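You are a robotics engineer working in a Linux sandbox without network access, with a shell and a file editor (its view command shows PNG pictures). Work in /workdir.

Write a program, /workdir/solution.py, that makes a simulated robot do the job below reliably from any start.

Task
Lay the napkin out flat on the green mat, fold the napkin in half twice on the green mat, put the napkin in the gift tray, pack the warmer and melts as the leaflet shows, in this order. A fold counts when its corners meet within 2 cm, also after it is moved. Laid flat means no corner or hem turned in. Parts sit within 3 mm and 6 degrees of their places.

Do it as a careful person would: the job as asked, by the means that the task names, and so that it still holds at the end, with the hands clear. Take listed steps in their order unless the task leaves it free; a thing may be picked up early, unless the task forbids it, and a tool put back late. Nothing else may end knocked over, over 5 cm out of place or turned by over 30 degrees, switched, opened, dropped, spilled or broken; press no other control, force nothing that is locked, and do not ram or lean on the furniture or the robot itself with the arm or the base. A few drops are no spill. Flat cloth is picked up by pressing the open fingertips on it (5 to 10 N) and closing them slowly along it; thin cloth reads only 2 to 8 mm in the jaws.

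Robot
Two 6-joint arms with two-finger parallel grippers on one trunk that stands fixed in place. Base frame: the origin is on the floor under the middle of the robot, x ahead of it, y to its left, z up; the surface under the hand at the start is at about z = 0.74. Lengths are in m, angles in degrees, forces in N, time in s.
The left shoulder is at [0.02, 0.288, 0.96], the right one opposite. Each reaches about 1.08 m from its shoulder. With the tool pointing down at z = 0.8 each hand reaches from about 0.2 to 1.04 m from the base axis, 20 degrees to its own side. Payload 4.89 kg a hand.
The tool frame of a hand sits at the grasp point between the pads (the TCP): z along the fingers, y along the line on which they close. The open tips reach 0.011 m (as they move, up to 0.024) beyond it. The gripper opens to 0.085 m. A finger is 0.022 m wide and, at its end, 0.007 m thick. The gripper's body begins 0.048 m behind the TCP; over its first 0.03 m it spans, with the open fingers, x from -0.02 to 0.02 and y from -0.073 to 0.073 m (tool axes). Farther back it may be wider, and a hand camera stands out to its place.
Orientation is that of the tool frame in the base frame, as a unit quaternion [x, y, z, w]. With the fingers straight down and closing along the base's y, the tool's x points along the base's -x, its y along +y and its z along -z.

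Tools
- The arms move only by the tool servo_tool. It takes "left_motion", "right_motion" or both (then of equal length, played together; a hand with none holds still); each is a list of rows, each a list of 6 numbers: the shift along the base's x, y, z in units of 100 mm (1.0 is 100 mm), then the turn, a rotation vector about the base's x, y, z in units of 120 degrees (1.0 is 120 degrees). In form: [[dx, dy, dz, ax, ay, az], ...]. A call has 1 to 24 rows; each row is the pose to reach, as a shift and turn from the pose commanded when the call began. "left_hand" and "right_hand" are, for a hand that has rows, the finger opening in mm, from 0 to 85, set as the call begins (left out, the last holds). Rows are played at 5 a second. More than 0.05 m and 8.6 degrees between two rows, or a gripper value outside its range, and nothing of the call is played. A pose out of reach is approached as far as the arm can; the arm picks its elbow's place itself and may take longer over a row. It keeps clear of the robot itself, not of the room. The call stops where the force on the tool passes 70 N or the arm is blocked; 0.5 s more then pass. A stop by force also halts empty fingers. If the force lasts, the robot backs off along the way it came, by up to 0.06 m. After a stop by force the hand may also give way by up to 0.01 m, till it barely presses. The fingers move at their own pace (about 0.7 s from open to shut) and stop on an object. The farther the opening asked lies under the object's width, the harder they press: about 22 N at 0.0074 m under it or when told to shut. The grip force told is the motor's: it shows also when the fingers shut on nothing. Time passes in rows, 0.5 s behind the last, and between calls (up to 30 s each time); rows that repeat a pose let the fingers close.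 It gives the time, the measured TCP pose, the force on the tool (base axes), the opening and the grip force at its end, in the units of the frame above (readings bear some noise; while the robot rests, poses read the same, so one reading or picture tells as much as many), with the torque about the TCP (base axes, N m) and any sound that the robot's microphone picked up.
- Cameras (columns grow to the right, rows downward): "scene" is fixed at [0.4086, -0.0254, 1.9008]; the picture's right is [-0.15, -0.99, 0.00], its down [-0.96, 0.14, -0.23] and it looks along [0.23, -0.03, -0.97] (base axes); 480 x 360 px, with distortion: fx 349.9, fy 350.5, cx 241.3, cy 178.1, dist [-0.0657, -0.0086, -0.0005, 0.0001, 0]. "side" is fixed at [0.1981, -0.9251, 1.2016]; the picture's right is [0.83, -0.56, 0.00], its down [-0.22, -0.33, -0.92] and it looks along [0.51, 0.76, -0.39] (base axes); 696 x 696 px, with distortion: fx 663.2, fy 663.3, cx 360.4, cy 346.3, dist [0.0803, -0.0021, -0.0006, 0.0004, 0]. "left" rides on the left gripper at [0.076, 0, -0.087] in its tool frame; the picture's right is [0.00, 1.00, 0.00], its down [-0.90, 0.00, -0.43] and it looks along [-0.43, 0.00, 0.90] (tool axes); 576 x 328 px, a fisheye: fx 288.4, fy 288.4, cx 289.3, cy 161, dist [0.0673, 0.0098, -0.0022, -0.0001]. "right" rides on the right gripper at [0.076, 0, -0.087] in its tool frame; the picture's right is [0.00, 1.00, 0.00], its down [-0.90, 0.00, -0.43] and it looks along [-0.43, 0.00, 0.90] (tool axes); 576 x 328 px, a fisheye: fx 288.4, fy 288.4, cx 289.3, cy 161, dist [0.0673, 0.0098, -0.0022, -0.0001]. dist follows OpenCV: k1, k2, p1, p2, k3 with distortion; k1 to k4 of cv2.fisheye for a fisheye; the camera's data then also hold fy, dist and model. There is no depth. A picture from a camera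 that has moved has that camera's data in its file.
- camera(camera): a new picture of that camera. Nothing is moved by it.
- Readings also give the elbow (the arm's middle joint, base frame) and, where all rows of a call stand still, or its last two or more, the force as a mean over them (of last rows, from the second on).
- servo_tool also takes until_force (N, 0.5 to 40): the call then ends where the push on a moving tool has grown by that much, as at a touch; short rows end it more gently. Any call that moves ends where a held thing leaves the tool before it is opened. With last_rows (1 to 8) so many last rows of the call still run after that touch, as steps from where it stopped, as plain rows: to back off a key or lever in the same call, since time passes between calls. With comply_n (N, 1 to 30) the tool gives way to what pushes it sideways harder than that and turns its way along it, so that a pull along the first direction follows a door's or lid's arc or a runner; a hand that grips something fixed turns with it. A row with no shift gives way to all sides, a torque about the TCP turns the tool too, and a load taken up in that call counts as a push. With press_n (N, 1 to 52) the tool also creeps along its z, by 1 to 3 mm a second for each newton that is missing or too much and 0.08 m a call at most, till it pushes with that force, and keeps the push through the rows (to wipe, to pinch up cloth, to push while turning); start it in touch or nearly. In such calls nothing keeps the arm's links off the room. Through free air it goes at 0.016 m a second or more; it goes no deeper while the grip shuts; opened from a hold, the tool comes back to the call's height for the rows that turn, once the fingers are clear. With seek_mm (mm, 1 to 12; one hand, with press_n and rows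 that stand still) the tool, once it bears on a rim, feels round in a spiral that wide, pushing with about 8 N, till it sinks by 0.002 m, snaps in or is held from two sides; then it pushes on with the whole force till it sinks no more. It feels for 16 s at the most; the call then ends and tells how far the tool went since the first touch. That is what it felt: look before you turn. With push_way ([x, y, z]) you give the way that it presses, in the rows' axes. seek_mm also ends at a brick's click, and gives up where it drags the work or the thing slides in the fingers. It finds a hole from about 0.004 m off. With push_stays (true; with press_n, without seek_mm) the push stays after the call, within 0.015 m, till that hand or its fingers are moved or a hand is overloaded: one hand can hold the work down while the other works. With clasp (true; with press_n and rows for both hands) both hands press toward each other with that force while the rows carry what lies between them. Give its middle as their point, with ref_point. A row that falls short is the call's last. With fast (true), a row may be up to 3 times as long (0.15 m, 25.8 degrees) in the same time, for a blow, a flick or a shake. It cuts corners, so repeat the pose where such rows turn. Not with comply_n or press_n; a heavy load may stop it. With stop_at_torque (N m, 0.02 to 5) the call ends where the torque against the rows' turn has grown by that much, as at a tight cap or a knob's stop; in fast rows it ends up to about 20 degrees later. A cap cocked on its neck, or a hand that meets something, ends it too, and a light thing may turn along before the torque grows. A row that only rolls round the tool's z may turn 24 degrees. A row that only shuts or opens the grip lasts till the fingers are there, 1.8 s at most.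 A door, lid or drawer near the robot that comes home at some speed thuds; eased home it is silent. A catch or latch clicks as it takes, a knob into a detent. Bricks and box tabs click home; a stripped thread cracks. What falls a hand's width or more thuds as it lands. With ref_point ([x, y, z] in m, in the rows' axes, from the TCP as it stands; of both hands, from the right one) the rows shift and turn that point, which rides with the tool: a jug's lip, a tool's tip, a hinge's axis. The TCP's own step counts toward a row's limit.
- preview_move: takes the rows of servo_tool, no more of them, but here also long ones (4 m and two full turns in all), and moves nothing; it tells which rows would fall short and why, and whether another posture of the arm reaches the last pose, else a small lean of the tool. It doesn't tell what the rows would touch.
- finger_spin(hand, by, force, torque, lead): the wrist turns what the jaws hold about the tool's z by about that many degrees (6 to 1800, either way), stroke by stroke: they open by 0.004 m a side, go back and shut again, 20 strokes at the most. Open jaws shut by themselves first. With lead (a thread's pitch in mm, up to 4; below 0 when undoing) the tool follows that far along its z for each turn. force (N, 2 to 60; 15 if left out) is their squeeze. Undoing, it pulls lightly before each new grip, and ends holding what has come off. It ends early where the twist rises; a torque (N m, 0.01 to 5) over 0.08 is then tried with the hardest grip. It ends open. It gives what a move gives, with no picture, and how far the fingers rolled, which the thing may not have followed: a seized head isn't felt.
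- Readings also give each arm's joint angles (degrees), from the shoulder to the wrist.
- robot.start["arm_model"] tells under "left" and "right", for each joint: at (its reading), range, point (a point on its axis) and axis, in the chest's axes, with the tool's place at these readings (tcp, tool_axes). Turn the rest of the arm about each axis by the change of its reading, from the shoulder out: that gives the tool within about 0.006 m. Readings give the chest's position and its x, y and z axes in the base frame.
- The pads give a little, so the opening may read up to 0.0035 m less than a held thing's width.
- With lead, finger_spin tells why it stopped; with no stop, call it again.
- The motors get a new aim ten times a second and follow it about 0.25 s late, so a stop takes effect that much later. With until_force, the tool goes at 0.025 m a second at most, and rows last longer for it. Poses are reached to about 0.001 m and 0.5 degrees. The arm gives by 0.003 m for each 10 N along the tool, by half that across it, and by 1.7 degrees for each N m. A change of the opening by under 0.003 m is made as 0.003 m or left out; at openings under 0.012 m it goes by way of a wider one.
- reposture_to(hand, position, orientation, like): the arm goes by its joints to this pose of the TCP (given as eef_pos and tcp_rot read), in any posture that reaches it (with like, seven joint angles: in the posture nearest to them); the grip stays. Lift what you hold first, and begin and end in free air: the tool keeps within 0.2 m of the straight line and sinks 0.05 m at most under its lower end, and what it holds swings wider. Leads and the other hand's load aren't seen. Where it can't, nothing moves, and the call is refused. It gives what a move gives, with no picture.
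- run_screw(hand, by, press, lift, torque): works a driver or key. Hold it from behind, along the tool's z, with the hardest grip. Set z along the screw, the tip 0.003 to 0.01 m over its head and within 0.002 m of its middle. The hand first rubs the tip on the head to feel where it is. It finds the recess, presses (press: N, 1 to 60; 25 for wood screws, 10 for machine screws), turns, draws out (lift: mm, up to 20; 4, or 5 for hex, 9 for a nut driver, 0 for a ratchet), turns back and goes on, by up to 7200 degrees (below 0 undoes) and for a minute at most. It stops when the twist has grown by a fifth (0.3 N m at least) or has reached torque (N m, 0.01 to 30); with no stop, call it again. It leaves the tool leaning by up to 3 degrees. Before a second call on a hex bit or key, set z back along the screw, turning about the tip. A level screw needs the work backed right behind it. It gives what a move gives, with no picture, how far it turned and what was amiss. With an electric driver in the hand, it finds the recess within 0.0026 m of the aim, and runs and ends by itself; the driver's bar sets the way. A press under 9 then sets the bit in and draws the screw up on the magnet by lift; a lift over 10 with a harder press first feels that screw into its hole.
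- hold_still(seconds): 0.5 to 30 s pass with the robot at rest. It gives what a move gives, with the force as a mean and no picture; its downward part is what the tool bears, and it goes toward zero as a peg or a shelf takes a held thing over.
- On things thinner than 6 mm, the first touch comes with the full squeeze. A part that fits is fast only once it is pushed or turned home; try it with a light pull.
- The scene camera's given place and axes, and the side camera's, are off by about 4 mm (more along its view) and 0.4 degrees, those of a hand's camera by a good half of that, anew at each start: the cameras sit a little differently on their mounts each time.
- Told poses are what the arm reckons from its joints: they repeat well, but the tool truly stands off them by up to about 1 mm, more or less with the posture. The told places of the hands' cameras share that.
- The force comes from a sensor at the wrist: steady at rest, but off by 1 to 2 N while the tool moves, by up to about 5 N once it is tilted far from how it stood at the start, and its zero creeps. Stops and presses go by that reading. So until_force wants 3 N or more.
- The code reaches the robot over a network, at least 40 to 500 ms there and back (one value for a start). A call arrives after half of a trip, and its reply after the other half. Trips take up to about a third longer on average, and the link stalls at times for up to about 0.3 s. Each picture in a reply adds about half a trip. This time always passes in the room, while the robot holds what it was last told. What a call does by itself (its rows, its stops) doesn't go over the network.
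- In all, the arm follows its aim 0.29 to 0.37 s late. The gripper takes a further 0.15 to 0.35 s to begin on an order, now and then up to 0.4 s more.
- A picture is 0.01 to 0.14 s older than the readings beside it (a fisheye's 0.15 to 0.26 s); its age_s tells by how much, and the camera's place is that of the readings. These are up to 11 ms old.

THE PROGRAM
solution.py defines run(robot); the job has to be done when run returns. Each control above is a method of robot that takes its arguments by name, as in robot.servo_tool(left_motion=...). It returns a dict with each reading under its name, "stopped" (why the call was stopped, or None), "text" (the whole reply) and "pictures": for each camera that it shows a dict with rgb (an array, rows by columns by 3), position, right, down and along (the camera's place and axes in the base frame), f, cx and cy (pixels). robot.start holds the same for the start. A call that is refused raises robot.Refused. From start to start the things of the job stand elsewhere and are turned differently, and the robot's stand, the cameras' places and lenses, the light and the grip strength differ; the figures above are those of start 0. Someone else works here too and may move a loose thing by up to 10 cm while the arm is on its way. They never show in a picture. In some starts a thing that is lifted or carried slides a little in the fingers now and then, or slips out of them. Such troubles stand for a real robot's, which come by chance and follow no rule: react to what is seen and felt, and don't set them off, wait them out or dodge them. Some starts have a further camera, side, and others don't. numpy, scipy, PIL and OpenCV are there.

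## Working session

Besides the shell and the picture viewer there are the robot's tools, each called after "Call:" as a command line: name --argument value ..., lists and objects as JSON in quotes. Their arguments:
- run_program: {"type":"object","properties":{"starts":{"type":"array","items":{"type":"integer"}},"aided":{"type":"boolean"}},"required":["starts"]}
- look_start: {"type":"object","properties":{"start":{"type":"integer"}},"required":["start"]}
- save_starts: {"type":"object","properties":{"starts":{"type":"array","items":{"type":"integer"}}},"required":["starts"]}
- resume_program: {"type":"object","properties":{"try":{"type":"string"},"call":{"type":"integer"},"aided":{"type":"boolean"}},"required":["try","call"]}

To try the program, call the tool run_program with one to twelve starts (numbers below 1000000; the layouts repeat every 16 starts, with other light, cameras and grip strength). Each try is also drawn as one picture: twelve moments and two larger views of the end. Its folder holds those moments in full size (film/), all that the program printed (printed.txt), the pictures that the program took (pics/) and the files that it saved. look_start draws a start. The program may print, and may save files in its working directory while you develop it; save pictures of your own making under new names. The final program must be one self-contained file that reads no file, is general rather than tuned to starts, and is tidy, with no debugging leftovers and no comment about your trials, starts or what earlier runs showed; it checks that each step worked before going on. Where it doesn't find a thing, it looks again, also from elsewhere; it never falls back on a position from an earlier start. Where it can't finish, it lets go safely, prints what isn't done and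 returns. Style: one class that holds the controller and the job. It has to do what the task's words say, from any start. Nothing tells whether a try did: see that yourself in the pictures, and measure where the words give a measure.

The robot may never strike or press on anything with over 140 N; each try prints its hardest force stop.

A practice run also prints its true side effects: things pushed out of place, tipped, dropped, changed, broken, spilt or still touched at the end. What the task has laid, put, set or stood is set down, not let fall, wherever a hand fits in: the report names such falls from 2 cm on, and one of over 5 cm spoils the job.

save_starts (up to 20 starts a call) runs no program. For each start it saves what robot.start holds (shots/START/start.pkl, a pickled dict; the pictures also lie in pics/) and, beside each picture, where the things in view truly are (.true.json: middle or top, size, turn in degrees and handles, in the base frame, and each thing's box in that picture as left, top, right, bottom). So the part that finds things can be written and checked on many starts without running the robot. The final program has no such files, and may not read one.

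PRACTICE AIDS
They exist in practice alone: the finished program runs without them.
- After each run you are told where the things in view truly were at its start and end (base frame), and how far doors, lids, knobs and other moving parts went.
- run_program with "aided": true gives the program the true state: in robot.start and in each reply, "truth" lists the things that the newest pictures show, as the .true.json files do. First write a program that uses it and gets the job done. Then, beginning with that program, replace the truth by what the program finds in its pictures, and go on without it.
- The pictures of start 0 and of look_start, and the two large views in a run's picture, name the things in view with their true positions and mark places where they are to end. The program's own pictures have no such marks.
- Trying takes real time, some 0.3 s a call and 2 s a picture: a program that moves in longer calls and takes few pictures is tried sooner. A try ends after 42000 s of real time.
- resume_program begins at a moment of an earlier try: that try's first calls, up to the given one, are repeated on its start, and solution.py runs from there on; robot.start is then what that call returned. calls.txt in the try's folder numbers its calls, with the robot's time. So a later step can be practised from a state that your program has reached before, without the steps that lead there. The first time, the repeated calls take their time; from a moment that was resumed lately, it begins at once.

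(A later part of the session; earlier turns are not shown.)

Call:
run_program --starts '[0,1,2,3,4,5,6,7,8,12,13,14]' --aided true

```text
start 0: the program ran to its end; ended at 205 s after 100 calls; force stops 0; side effects: none; picture: runs/008_start0/film.png
truly, at the start (base frame, m): napkin middle [0.656, 0.025, 0.761], its own corners [[0.571, 0.098, 0.744], [0.616, -0.027, 0.741], [0.626, 0.018, 0.798], [0.782, -0.001, 0.741]], 22% lying open; green mat top [0.698, 0.098, 0.74], turned -90.0 degrees; gift tray top [0.585, -0.257, 0.758], turned -90.0 degrees; beeswax tealight middle [0.576, -0.491, 0.764], turned 82.0 degrees; melt warmer middle [0.647, -0.421, 0.781], turned 72.0 degrees; warmer dish middle [0.765, -0.538, 0.762], turned 105.0 degrees; pink wax melt middle [0.69, -0.522, 0.762], turned -168.0 degrees; green wax melt middle [0.548, -0.424, 0.762], turned -122.0 degrees; orange wax melt middle [0.72, -0.461, 0.762], turned 161.0 degrees; purple wax melt middle [0.635, -0.543, 0.762], turned 88.0 degrees; red wax melt middle [0.494, -0.531, 0.762], turned -80.0 degrees; gift board middle [0.636, -0.372, 0.746], turned -90.0 degrees; gift tray middle [0.632, -0.257, 0.765], turned -90.0 degrees
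truly, at the end (base frame, m): napkin middle [0.626, 0.14, 0.751], its own corners [[0.641, 0.195, 0.741], [0.503, 0.118, 0.748], [0.816, 0.092, 0.758], [0.521, 0.15, 0.748]], 26% lying open; green mat top [0.698, 0.098, 0.74], turned -90.0 degrees; gift tray top [0.585, -0.257, 0.758], turned -90.0 degrees; beeswax tealight middle [0.576, -0.491, 0.764], turned 82.0 degrees; melt warmer middle [0.647, -0.421, 0.781], turned 72.0 degrees; warmer dish middle [0.765, -0.538, 0.762], turned 105.0 degrees; pink wax melt middle [0.69, -0.522, 0.762], turned -168.0 degrees; green wax melt middle [0.548, -0.424, 0.762], turned -122.0 degrees; orange wax melt middle [0.72, -0.461, 0.762], turned 161.0 degrees; purple wax melt middle [0.635, -0.543, 0.762], turned 88.0 degrees; red wax melt middle [0.494, -0.531, 0.762], turned -80.0 degrees; gift board middle [0.636, -0.372, 0.746], turned -90.0 degrees; gift tray middle [0.632, -0.257, 0.765], turned -90.0 degrees

start 1: the program ran to its end; ended at 262 s after 132 calls; force stops 0; side effects: none; picture: runs/008_start1/film.png
truly, at the start (base frame, m): napkin middle [0.806, 0.08, 0.762], its own corners [[0.712, 0.128, 0.741], [0.775, 0.023, 0.741], [0.767, 0.044, 0.778], [0.95, 0.137, 0.741]], 23% lying open; green mat top [0.798, 0.148, 0.74], turned -90.0 degrees; gift tray top [0.685, -0.207, 0.758], turned -90.0 degrees; beeswax tealight middle [0.638, -0.377, 0.764], turned -90.0 degrees; melt warmer middle [0.819, -0.397, 0.781], turned -90.0 degrees; warmer dish middle [0.833, -0.477, 0.762], turned -19.0 degrees; pink wax melt middle [0.881, -0.359, 0.762], turned -55.0 degrees; green wax melt middle [0.729, -0.372, 0.762], turned -90.0 degrees; orange wax melt middle [0.659, -0.512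, 0.762], turned -90.0 degrees; purple wax melt middle [0.691, -0.423, 0.762], turned -19.0 degrees; red wax melt middle [0.569, -0.381, 0.762], turned 104.0 degrees; gift tray middle [0.732, -0.207, 0.765], turned -90.0 degrees; gift board middle [0.736, -0.322, 0.746], turned -90.0 degrees; gift leaflet middle [1.047, -0.301, 0.873], turned -86.0 degrees
truly, at the end (base frame, m): napkin middle [0.898, 0.194, 0.746], its own corners [[0.716, 0.072, 0.757], [0.805, 0.289, 0.741], [0.994, 0.259, 0.759], [0.823, 0.236, 0.741]], 38% lying open; green mat top [0.798, 0.148, 0.74], turned -90.0 degrees; gift tray top [0.685, -0.207, 0.758], turned -90.0 degrees; beeswax tealight middle [0.638, -0.377, 0.764], turned -90.0 degrees; melt warmer middle [0.819, -0.397, 0.781], turned -90.0 degrees; warmer dish middle [0.833, -0.477, 0.762], turned -19.0 degrees; pink wax melt middle [0.881, -0.359, 0.762], turned -55.0 degrees; green wax melt middle [0.729, -0.372, 0.762], turned -90.0 degrees; orange wax melt middle [0.659, -0.512, 0.762], turned -90.0 degrees; purple wax melt middle [0.691, -0.423, 0.762], turned -19.0 degrees; red wax melt middle [0.569, -0.381, 0.762], turned 104.0 degrees; gift board middle [0.736, -0.322, 0.746], turned -90.0 degrees; gift tray middle [0.732, -0.207, 0.765], turned -90.0 degrees

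start 2: the program ran to its end; ended at 229 s after 118 calls; force stops 0; side effects: none; picture: runs/008_start2/film.png
truly, at the start (base frame, m): napkin middle [0.761, 0.14, 0.761], its own corners [[0.679, 0.17, 0.745], [0.72, 0.074, 0.741], [0.725, 0.111, 0.758], [0.794, 0.216, 0.764]], 20% lying open; green mat top [0.748, 0.148, 0.74], turned -90.0 degrees; gift tray top [0.635, -0.207, 0.758], turned -90.0 degrees; beeswax tealight middle [0.589, -0.36, 0.764], turned 40.0 degrees; melt warmer middle [0.769, -0.397, 0.781], turned -90.0 degrees; warmer dish middle [0.769, -0.497, 0.762], turned -90.0 degrees; pink wax melt middle [0.615, -0.508, 0.762], turned -89.0 degrees; green wax melt middle [0.832, -0.412, 0.762], turned 6.0 degrees; orange wax melt middle [0.605, -0.455, 0.762], turned 112.0 degrees; purple wax melt middle [0.646, -0.381, 0.762], turned -4.0 degrees; red wax melt middle [0.568, -0.589, 0.755], turned -4.0 degrees; gift board middle [0.686, -0.322, 0.746], turned -90.0 degrees; gift tray middle [0.682, -0.207, 0.765], turned -90.0 degrees
truly, at the end (base frame, m): napkin middle [0.862, 0.207, 0.748], its own corners [[0.963, 0.323, 0.743], [0.831, 0.093, 0.748], [0.673, 0.265, 0.743], [0.828, 0.13, 0.768]], 40% lying open; green mat top [0.748, 0.148, 0.74], turned -90.0 degrees; gift tray top [0.635, -0.207, 0.758], turned -90.0 degrees; beeswax tealight middle [0.589, -0.36, 0.764], turned 40.0 degrees; melt warmer middle [0.769, -0.397, 0.781], turned -90.0 degrees; warmer dish middle [0.769, -0.497, 0.762], turned -90.0 degrees; pink wax melt middle [0.615, -0.508, 0.762], turned -89.0 degrees; green wax melt middle [0.832, -0.412, 0.762], turned 6.0 degrees; orange wax melt middle [0.605, -0.455, 0.762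], turned 112.0 degrees; purple wax melt middle [0.646, -0.381, 0.762], turned -4.0 degrees; red wax melt middle [0.568, -0.589, 0.755], turned -4.0 degrees; gift board middle [0.686, -0.322, 0.746], turned -90.0 degrees; gift tray middle [0.682, -0.207, 0.765], turned -90.0 degrees

start 3: the program ran to its end; ended at 216 s after 101 calls; force stops 0; side effects: none; picture: runs/008_start3/film.png
truly, at the start (base frame, m): napkin middle [0.622, 0.118, 0.765], its own corners [[0.561, 0.192, 0.753], [0.588, 0.094, 0.741], [0.559, 0.118, 0.771], [0.707, 0.107, 0.779]], 17% lying open; green mat top [0.648, 0.098, 0.74], turned -90.0 degrees; gift tray top [0.535, -0.257, 0.758], turned -90.0 degrees; beeswax tealight middle [0.502, -0.446, 0.764], turned -140.0 degrees; melt warmer middle [0.709, -0.466, 0.781], turned 17.0 degrees; warmer dish middle [0.624, -0.527, 0.762], turned -170.0 degrees; pink wax melt middle [0.557, -0.549, 0.762], turned -90.0 degrees; green wax melt middle [0.639, -0.448, 0.762], turned -47.0 degrees; orange wax melt middle [0.536, -0.502, 0.762], turned 97.0 degrees; purple wax melt middle [0.575, -0.406, 0.762], turned 141.0 degrees; red wax melt middle [0.449, -0.53, 0.762], turned -137.0 degrees; gift board middle [0.586, -0.372, 0.746], turned -90.0 degrees; gift tray middle [0.582, -0.257, 0.765], turned -90.0 degrees; gift leaflet middle [0.937, -0.357, 0.873], turned -78.0 degrees
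truly, at the end (base frame, m): napkin middle [0.701, 0.095, 0.744], its own corners [[0.701, -0.11, 0.741], [0.577, 0.079, 0.742], [0.78, 0.327, 0.741], [0.541, 0.125, 0.741]], 51% lying open; green mat top [0.648, 0.098, 0.74], turned -90.0 degrees; gift tray top [0.535, -0.257, 0.758], turned -90.0 degrees; beeswax tealight middle [0.502, -0.446, 0.764], turned -140.0 degrees; melt warmer middle [0.709, -0.466, 0.781], turned 17.0 degrees; warmer dish middle [0.624, -0.527, 0.762], turned -170.0 degrees; pink wax melt middle [0.557, -0.549, 0.762], turned -90.0 degrees; green wax melt middle [0.639, -0.448, 0.762], turned -47.0 degrees; orange wax melt middle [0.536, -0.502, 0.762], turned 97.0 degrees; purple wax melt middle [0.575, -0.406, 0.762], turned 141.0 degrees; red wax melt middle [0.449, -0.53, 0.762], turned -137.0 degrees; gift board middle [0.586, -0.372, 0.746], turned -90.0 degrees; gift tray middle [0.582, -0.257, 0.765], turned -90.0 degrees

start 4: the program ran to its end; ended at 192 s after 82 calls; force stops 0; side effects: none; picture: runs/008_start4/film.png
truly, at the start (base frame, m): napkin middle [0.788, 0.305, 0.762], its own corners [[0.717, 0.354, 0.748], [0.738, 0.261, 0.741], [0.724, 0.298, 0.748], [0.841, 0.342, 0.781]], 18% lying open; green mat top [0.748, 0.298, 0.74], turned -90.0 degrees; gift tray top [0.635, -0.057, 0.758], turned -90.0 degrees; beeswax tealight middle [0.588, -0.227, 0.764], turned -90.0 degrees; melt warmer middle [0.811, -0.226, 0.781], turned -159.0 degrees; warmer dish middle [0.769, -0.347, 0.762], turned -90.0 degrees; pink wax melt middle [0.679, -0.362, 0.762], turned -90.0 degrees; green wax melt middle [0.737, -0.232, 0.762], turned 13.0 degrees; orange wax melt middle [0.651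, -0.298, 0.762], turned 160.0 degrees; purple wax melt middle [0.702, -0.305, 0.762], turned -172.0 degrees; red wax melt middle [0.532, -0.409, 0.762], turned 41.0 degrees; gift board middle [0.686, -0.172, 0.746], turned -90.0 degrees; gift tray middle [0.682, -0.057, 0.765], turned -90.0 degrees; gift leaflet middle [1.041, -0.185, 0.873], turned -74.0 degrees; blue t-shirt middle [0.877, -0.547, 0.775], its own corners (two of the hem, then the upper outer ends) [[0.796, -0.542, 0.742], [0.872, -0.524, 0.741], [0.893, -0.645, 0.741], [0.816, -0.474, 0.743]], the middle of its top edge [0.969, -0.6, 0.742], 17% lying open
truly, at the end (base frame, m): napkin middle [0.77, 0.327, 0.745], its own corners [[0.853, 0.167, 0.743], [0.595, 0.193, 0.744], [0.656, 0.359, 0.758], [0.842, 0.475, 0.756]], 62% lying open; green mat top [0.748, 0.298, 0.74], turned -90.0 degrees; gift tray top [0.635, -0.057, 0.758], turned -90.0 degrees; beeswax tealight middle [0.588, -0.227, 0.764], turned -90.0 degrees; melt warmer middle [0.811, -0.226, 0.781], turned -159.0 degrees; warmer dish middle [0.769, -0.347, 0.762], turned -90.0 degrees; pink wax melt middle [0.679, -0.362, 0.762], turned -90.0 degrees; green wax melt middle [0.737, -0.232, 0.762], turned 13.0 degrees; orange wax melt middle [0.651, -0.298, 0.762], turned 160.0 degrees; purple wax melt middle [0.702, -0.305, 0.762], turned -172.0 degrees; red wax melt middle [0.532, -0.409, 0.762], turned 41.0 degrees; gift board middle [0.686, -0.172, 0.746], turned -90.0 degrees; gift tray middle [0.682, -0.057, 0.765], turned -90.0 degrees

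start 5: the program ran to its end; ended at 198 s after 99 calls; force stops 0; side effects: none; picture: runs/008_start5/film.png
truly, at the start (base frame, m): napkin middle [0.742, 0.257, 0.763], its own corners [[0.656, 0.305, 0.742], [0.71, 0.211, 0.741], [0.683, 0.242, 0.76], [0.885, 0.238, 0.741]], 21% lying open; green mat top [0.798, 0.248, 0.74], turned -90.0 degrees; gift tray top [0.685, -0.107, 0.758], turned -90.0 degrees; beeswax tealight middle [0.638, -0.277, 0.764], turned -90.0 degrees; melt warmer middle [0.804, -0.285, 0.781], turned 76.0 degrees; warmer dish middle [0.87, -0.397, 0.762], turned -110.0 degrees; pink wax melt middle [0.728, -0.265, 0.762], turned -11.0 degrees; green wax melt middle [0.657, -0.376, 0.762], turned -68.0 degrees; orange wax melt middle [0.888, -0.315, 0.762], turned -149.0 degrees; purple wax melt middle [0.716, -0.315, 0.762], turned -23.0 degrees; red wax melt middle [0.624, -0.474, 0.756], turned 122.0 degrees; gift board middle [0.736, -0.222, 0.746], turned -90.0 degrees; gift tray middle [0.732, -0.107, 0.765], turned -90.0 degrees
truly, at the end (base frame, m): napkin middle [0.874, 0.292, 0.745], its own corners [[0.798, 0.258, 0.746], [1.045, 0.366, 0.782], [0.79, 0.264, 0.741], [0.677, 0.207, 0.743]], 51% lying open; green mat top [0.798, 0.248, 0.74], turned -90.0 degrees; gift tray top [0.685, -0.107, 0.758], turned -90.0 degrees; beeswax tealight middle [0.638, -0.277, 0.764], turned -90.0 degrees; melt warmer middle [0.8, -0.339, 0.781], turned 76.0 degrees; warmer dish middle [0.87, -0.397, 0.762], turned -110.0 degrees; pink wax melt middle [0.728, -0.265, 0.762], turned -11.0 degrees; green wax melt middle [0.657, -0.376, 0.762], turned -68.0 degrees; orange wax melt middle [0.888, -0.315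, 0.762], turned -149.0 degrees; purple wax melt middle [0.716, -0.315, 0.762], turned -23.0 degrees; red wax melt middle [0.624, -0.474, 0.756], turned 122.0 degrees; gift board middle [0.736, -0.222, 0.746], turned -90.0 degrees; gift tray middle [0.732, -0.107, 0.765], turned -90.0 degrees

start 6: the program ran to its end; ended at 261 s after 130 calls; force stops 0; side effects: none; picture: runs/008_start6/film.png
truly, at the start (base frame, m): napkin middle [0.755, 0.252, 0.764], its own corners [[0.656, 0.276, 0.741], [0.73, 0.193, 0.741], [0.729, 0.228, 0.793], [0.885, 0.302, 0.742]], 22% lying open; green mat top [0.748, 0.298, 0.74], turned -90.0 degrees; gift tray top [0.635, -0.057, 0.758], turned -90.0 degrees; beeswax tealight middle [0.588, -0.227, 0.764], turned -90.0 degrees; melt warmer middle [0.787, -0.236, 0.781], turned 34.0 degrees; warmer dish middle [0.8, -0.36, 0.762], turned -44.0 degrees; pink wax melt middle [0.679, -0.362, 0.762], turned -90.0 degrees; green wax melt middle [0.679, -0.222, 0.762], turned -90.0 degrees; orange wax melt middle [0.605, -0.279, 0.762], turned 71.0 degrees; purple wax melt middle [0.679, -0.292, 0.762], turned -90.0 degrees; red wax melt middle [0.654, -0.439, 0.755], turned 4.0 degrees; gift board middle [0.686, -0.172, 0.746], turned -90.0 degrees; gift tray middle [0.682, -0.057, 0.765], turned -90.0 degrees
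truly, at the end (base frame, m): napkin middle [0.857, 0.356, 0.746], its own corners [[0.941, 0.392, 0.753], [0.811, 0.321, 0.743], [0.626, 0.341, 0.749], [0.813, 0.318, 0.742]], 36% lying open; green mat top [0.748, 0.298, 0.74], turned -90.0 degrees; gift tray top [0.635, -0.057, 0.758], turned -90.0 degrees; beeswax tealight middle [0.588, -0.227, 0.764], turned -90.0 degrees; melt warmer middle [0.787, -0.236, 0.781], turned 34.0 degrees; warmer dish middle [0.8, -0.36, 0.762], turned -44.0 degrees; pink wax melt middle [0.679, -0.362, 0.762], turned -90.0 degrees; green wax melt middle [0.679, -0.222, 0.762], turned -90.0 degrees; orange wax melt middle [0.605, -0.279, 0.762], turned 71.0 degrees; purple wax melt middle [0.679, -0.292, 0.762], turned -90.0 degrees; red wax melt middle [0.654, -0.439, 0.755], turned 4.0 degrees; gift board middle [0.686, -0.172, 0.746], turned -90.0 degrees; gift tray middle [0.682, -0.057, 0.765], turned -90.0 degrees

start 7: the program ran to its end; ended at 207 s after 109 calls; force stops 0; side effects: none; picture: runs/008_start7/film.png
truly, at the start (base frame, m): napkin middle [0.651, 0.195, 0.762], its own corners [[0.554, 0.209, 0.753], [0.63, 0.126, 0.741], [0.599, 0.167, 0.77], [0.681, 0.287, 0.742]], 19% lying open; green mat top [0.698, 0.148, 0.74], turned -90.0 degrees; gift tray top [0.585, -0.207, 0.758], turned -90.0 degrees; beeswax tealight middle [0.539, -0.363, 0.764], turned -86.0 degrees; melt warmer middle [0.755, -0.407, 0.781], turned -123.0 degrees; warmer dish middle [0.719, -0.497, 0.762], turned -90.0 degrees; pink wax melt middle [0.655, -0.426, 0.762], turned -83.0 degrees; green wax melt middle [0.598, -0.374, 0.762], turned 23.0 degrees; orange wax melt middle [0.559, -0.512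, 0.762], turned -90.0 degrees; purple wax melt middle [0.592, -0.44, 0.762], turned -55.0 degrees; red wax melt middle [0.482, -0.431, 0.762], turned 47.0 degrees; gift board middle [0.636, -0.322, 0.746], turned -90.0 degrees; gift tray middle [0.632, -0.207, 0.765], turned -90.0 degrees; gift leaflet middle [0.928, -0.344, 0.873], turned -91.0 degrees
truly, at the end (base frame, m): napkin middle [0.67, 0.147, 0.755], its own corners [[0.779, 0.192, 0.768], [0.653, 0.068, 0.741], [0.535, 0.183, 0.741], [0.696, 0.16, 0.741]], 28% lying open; green mat top [0.698, 0.148, 0.74], turned -90.0 degrees; gift tray top [0.585, -0.207, 0.758], turned -90.0 degrees; beeswax tealight middle [0.539, -0.363, 0.764], turned -86.0 degrees; melt warmer middle [0.755, -0.407, 0.781], turned -123.0 degrees; warmer dish middle [0.719, -0.497, 0.762], turned -90.0 degrees; pink wax melt middle [0.655, -0.426, 0.762], turned -83.0 degrees; green wax melt middle [0.598, -0.374, 0.762], turned 23.0 degrees; orange wax melt middle [0.559, -0.512, 0.762], turned -90.0 degrees; purple wax melt middle [0.592, -0.44, 0.762], turned -55.0 degrees; red wax melt middle [0.482, -0.431, 0.762], turned 47.0 degrees; gift board middle [0.636, -0.322, 0.746], turned -90.0 degrees; gift tray middle [0.632, -0.207, 0.765], turned -90.0 degrees; gift leaflet middle [0.928, -0.344, 0.873], turned -91.0 degrees

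start 8: the program ran to its end; ended at 220 s after 106 calls; force stops 0; side effects: none; picture: runs/008_start8/film.png
truly, at the start (base frame, m): napkin middle [0.666, 0.094, 0.764], its own corners [[0.575, 0.089, 0.742], [0.624, -0.003, 0.741], [0.619, 0.026, 0.744], [0.714, 0.221, 0.754]], 21% lying open; green mat top [0.648, 0.148, 0.74], turned -90.0 degrees; gift tray top [0.535, -0.207, 0.758], turned -90.0 degrees; beeswax tealight middle [0.488, -0.377, 0.764], turned -90.0 degrees; melt warmer middle [0.691, -0.377, 0.781], turned -73.0 degrees; warmer dish middle [0.72, -0.478, 0.762], turned 21.0 degrees; pink wax melt middle [0.574, -0.464, 0.762], turned 95.0 degrees; green wax melt middle [0.602, -0.396, 0.762], turned -163.0 degrees; orange wax melt middle [0.509, -0.512, 0.762], turned -90.0 degrees; purple wax melt middle [0.521, -0.449, 0.762], turned 180.0 degrees; red wax melt middle [0.423, -0.405, 0.762], turned 90.0 degrees; gift tray middle [0.582, -0.207, 0.765], turned -90.0 degrees; gift board middle [0.586, -0.322, 0.746], turned -90.0 degrees; gift leaflet middle [0.929, -0.262, 0.873], turned -107.0 degrees
truly, at the end (base frame, m): napkin middle [0.603, 0.166, 0.743], its own corners [[0.705, 0.141, 0.742], [0.787, 0.033, 0.741], [0.453, 0.008, 0.744], [0.448, 0.316, 0.741]], 72% lying open; green mat top [0.648, 0.148, 0.74], turned -90.0 degrees; gift tray top [0.535, -0.207, 0.758], turned -90.0 degrees; beeswax tealight middle [0.488, -0.377, 0.764], turned -90.0 degrees; melt warmer middle [0.691, -0.377, 0.781], turned -73.0 degrees; warmer dish middle [0.72, -0.478, 0.762], turned 21.0 degrees; pink wax melt middle [0.574, -0.464, 0.762], turned 95.0 degrees; green wax melt middle [0.602, -0.396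, 0.762], turned -163.0 degrees; orange wax melt middle [0.509, -0.512, 0.762], turned -90.0 degrees; purple wax melt middle [0.521, -0.449, 0.762], turned 180.0 degrees; red wax melt middle [0.423, -0.405, 0.762], turned 90.0 degrees; gift board middle [0.586, -0.322, 0.746], turned -90.0 degrees; gift tray middle [0.582, -0.207, 0.765], turned -90.0 degrees

start 12: the program ran to its end; ended at 242 s after 121 calls; force stops 0; side effects: none; picture: runs/008_start12/film.png
truly, at the start (base frame, m): napkin middle [0.615, 0.292, 0.763], its own corners [[0.543, 0.35, 0.743], [0.581, 0.238, 0.741], [0.591, 0.274, 0.801], [0.759, 0.303, 0.741]], 23% lying open; green mat top [0.598, 0.248, 0.74], turned -90.0 degrees; gift tray top [0.485, -0.107, 0.758], turned -90.0 degrees; beeswax tealight middle [0.69, -0.369, 0.764], turned 170.0 degrees; melt warmer middle [0.619, -0.297, 0.781], turned -90.0 degrees; warmer dish middle [0.619, -0.397, 0.762], turned -90.0 degrees; pink wax melt middle [0.468, -0.327, 0.762], turned 128.0 degrees; green wax melt middle [0.448, -0.381, 0.762], turned -81.0 degrees; orange wax melt middle [0.531, -0.4, 0.762], turned -59.0 degrees; purple wax melt middle [0.523, -0.324, 0.762], turned 85.0 degrees; red wax melt middle [0.398, -0.4, 0.762], turned -180.0 degrees; gift tray middle [0.532, -0.107, 0.765], turned -90.0 degrees; gift board middle [0.536, -0.222, 0.746], turned -90.0 degrees; gift leaflet middle [0.88, -0.136, 0.873], turned -99.0 degrees
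truly, at the end (base frame, m): napkin middle [0.622, 0.273, 0.743], its own corners [[0.702, 0.111, 0.742], [0.694, 0.403, 0.745], [0.497, 0.457, 0.742], [0.459, 0.139, 0.753]], 77% lying open; green mat top [0.598, 0.248, 0.74], turned -90.0 degrees; gift tray top [0.484, -0.107, 0.758], turned -90.0 degrees; beeswax tealight middle [0.69, -0.369, 0.764], turned 170.0 degrees; melt warmer middle [0.544, -0.276, 0.781], turned -91.0 degrees; warmer dish middle [0.618, -0.397, 0.762], turned -90.0 degrees; pink wax melt middle [0.468, -0.327, 0.762], turned 128.0 degrees; green wax melt middle [0.448, -0.381, 0.762], turned -81.0 degrees; orange wax melt middle [0.531, -0.4, 0.762], turned -59.0 degrees; purple wax melt middle [0.523, -0.324, 0.762], turned 85.0 degrees; red wax melt middle [0.398, -0.4, 0.762], turned -180.0 degrees; gift board middle [0.536, -0.222, 0.746], turned -90.0 degrees; gift tray middle [0.532, -0.107, 0.765], turned -90.0 degrees

start 13: the program ran to its end; ended at 185 s after 100 calls; force stops 0; side effects: gift napkin is still touched; picture: runs/008_start13/film.png
truly, at the start (base frame, m): napkin middle [0.689, 0.273, 0.763], its own corners [[0.604, 0.328, 0.741], [0.645, 0.228, 0.741], [0.636, 0.258, 0.799], [0.771, 0.376, 0.746]], 20% lying open; green mat top [0.648, 0.248, 0.74], turned -90.0 degrees; gift tray top [0.535, -0.107, 0.758], turned -90.0 degrees; beeswax tealight middle [0.488, -0.277, 0.764], turned -90.0 degrees; melt warmer middle [0.703, -0.271, 0.781], turned -6.0 degrees; warmer dish middle [0.703, -0.367, 0.762], turned -3.0 degrees; pink wax melt middle [0.567, -0.411, 0.762], turned -168.0 degrees; green wax melt middle [0.577, -0.257, 0.762], turned 31.0 degrees; orange wax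 melt middle [0.529, -0.353, 0.762], turned 114.0 degrees; purple wax melt middle [0.589, -0.332, 0.762], turned -41.0 degrees; red wax melt middle [0.43, -0.429, 0.762], turned -139.0 degrees; gift board middle [0.586, -0.222, 0.746], turned -90.0 degrees; gift tray middle [0.582, -0.107, 0.765], turned -90.0 degrees; gift leaflet middle [0.916, -0.214, 0.873], turned -89.0 degrees
truly, at the end (base frame, m): napkin middle [0.621, 0.202, 0.926], its own corners [[0.587, 0.138, 1.069], [0.638, 0.156, 0.796], [0.57, 0.139, 0.749], [0.592, 0.143, 1.068]], 11% lying open; green mat top [0.648, 0.248, 0.74], turned -90.0 degrees; gift tray top [0.535, -0.107, 0.758], turned -90.0 degrees; beeswax tealight middle [0.488, -0.277, 0.764], turned -90.0 degrees; melt warmer middle [0.703, -0.271, 0.781], turned -6.0 degrees; warmer dish middle [0.703, -0.367, 0.762], turned -3.0 degrees; pink wax melt middle [0.567, -0.411, 0.762], turned -168.0 degrees; green wax melt middle [0.577, -0.257, 0.762], turned 31.0 degrees; orange wax melt middle [0.529, -0.353, 0.762], turned 114.0 degrees; purple wax melt middle [0.589, -0.332, 0.762], turned -41.0 degrees; red wax melt middle [0.43, -0.429, 0.762], turned -139.0 degrees; gift tray middle [0.582, -0.107, 0.765], turned -90.0 degrees

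start 14: the program ran to its end; ended at 265 s after 129 calls; force stops 0; side effects: none; picture: runs/008_start14/film.png
truly, at the start (base frame, m): napkin middle [0.635, 0.229, 0.765], its own corners [[0.542, 0.234, 0.741], [0.607, 0.173, 0.741], [0.592, 0.174, 0.741], [0.672, 0.349, 0.753]], 17% lying open; green mat top [0.698, 0.248, 0.74], turned -90.0 degrees; gift tray top [0.585, -0.107, 0.758], turned -90.0 degrees; beeswax tealight middle [0.538, -0.277, 0.764], turned -90.0 degrees; melt warmer middle [0.708, -0.28, 0.781], turned 44.0 degrees; warmer dish middle [0.719, -0.397, 0.762], turned -90.0 degrees; pink wax melt middle [0.629, -0.412, 0.762], turned -90.0 degrees; green wax melt middle [0.61, -0.288, 0.762], turned 123.0 degrees; orange wax melt middle [0.559, -0.412, 0.762], turned -90.0 degrees; purple wax melt middle [0.629, -0.342, 0.762], turned -90.0 degrees; red wax melt middle [0.492, -0.46, 0.762], turned 130.0 degrees; gift board middle [0.636, -0.222, 0.746], turned -90.0 degrees; gift tray middle [0.632, -0.107, 0.765], turned -90.0 degrees
truly, at the end (base frame, m): napkin middle [0.79, 0.294, 0.748], its own corners [[0.731, 0.274, 0.741], [0.897, 0.363, 0.76], [0.704, 0.238, 0.741], [0.602, 0.283, 0.741]], 36% lying open; green mat top [0.698, 0.248, 0.74], turned -90.0 degrees; gift tray top [0.585, -0.107, 0.758], turned -90.0 degrees; beeswax tealight middle [0.538, -0.277, 0.764], turned -90.0 degrees; melt warmer middle [0.708, -0.28, 0.781], turned 44.0 degrees; warmer dish middle [0.719, -0.397, 0.762], turned -90.0 degrees; pink wax melt middle [0.629, -0.412, 0.762], turned -90.0 degrees; green wax melt middle [0.61, -0.288, 0.762], turned 123.0 degrees; orange wax melt middle [0.559, -0.412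, 0.762], turned -90.0 degrees; purple wax melt middle [0.629, -0.342, 0.762], turned -90.0 degrees; red wax melt middle [0.492, -0.46, 0.762], turned 130.0 degrees; gift board middle [0.636, -0.222, 0.746], turned -90.0 degrees; gift tray middle [0.632, -0.107, 0.765], turned -90.0 degrees
```

```bash
cd /workdir; ls; wc -l src/*.py
```

```text
fake.py
geo.py
lg.sh
lib.py
mk.sh
mont.py
old
pics
runs
shots
show.py
solution.py
src
start0
strip.py
t1.py
v
   86 src/a_head.py
  128 src/b_motion.py
   97 src/c_cloth_vision.py
  336 src/d_cloth.py
    5 src/run1.py
   28 src/run2.py
    1 src/x_common.py
   48 src/z_dev.py
  729 total
```

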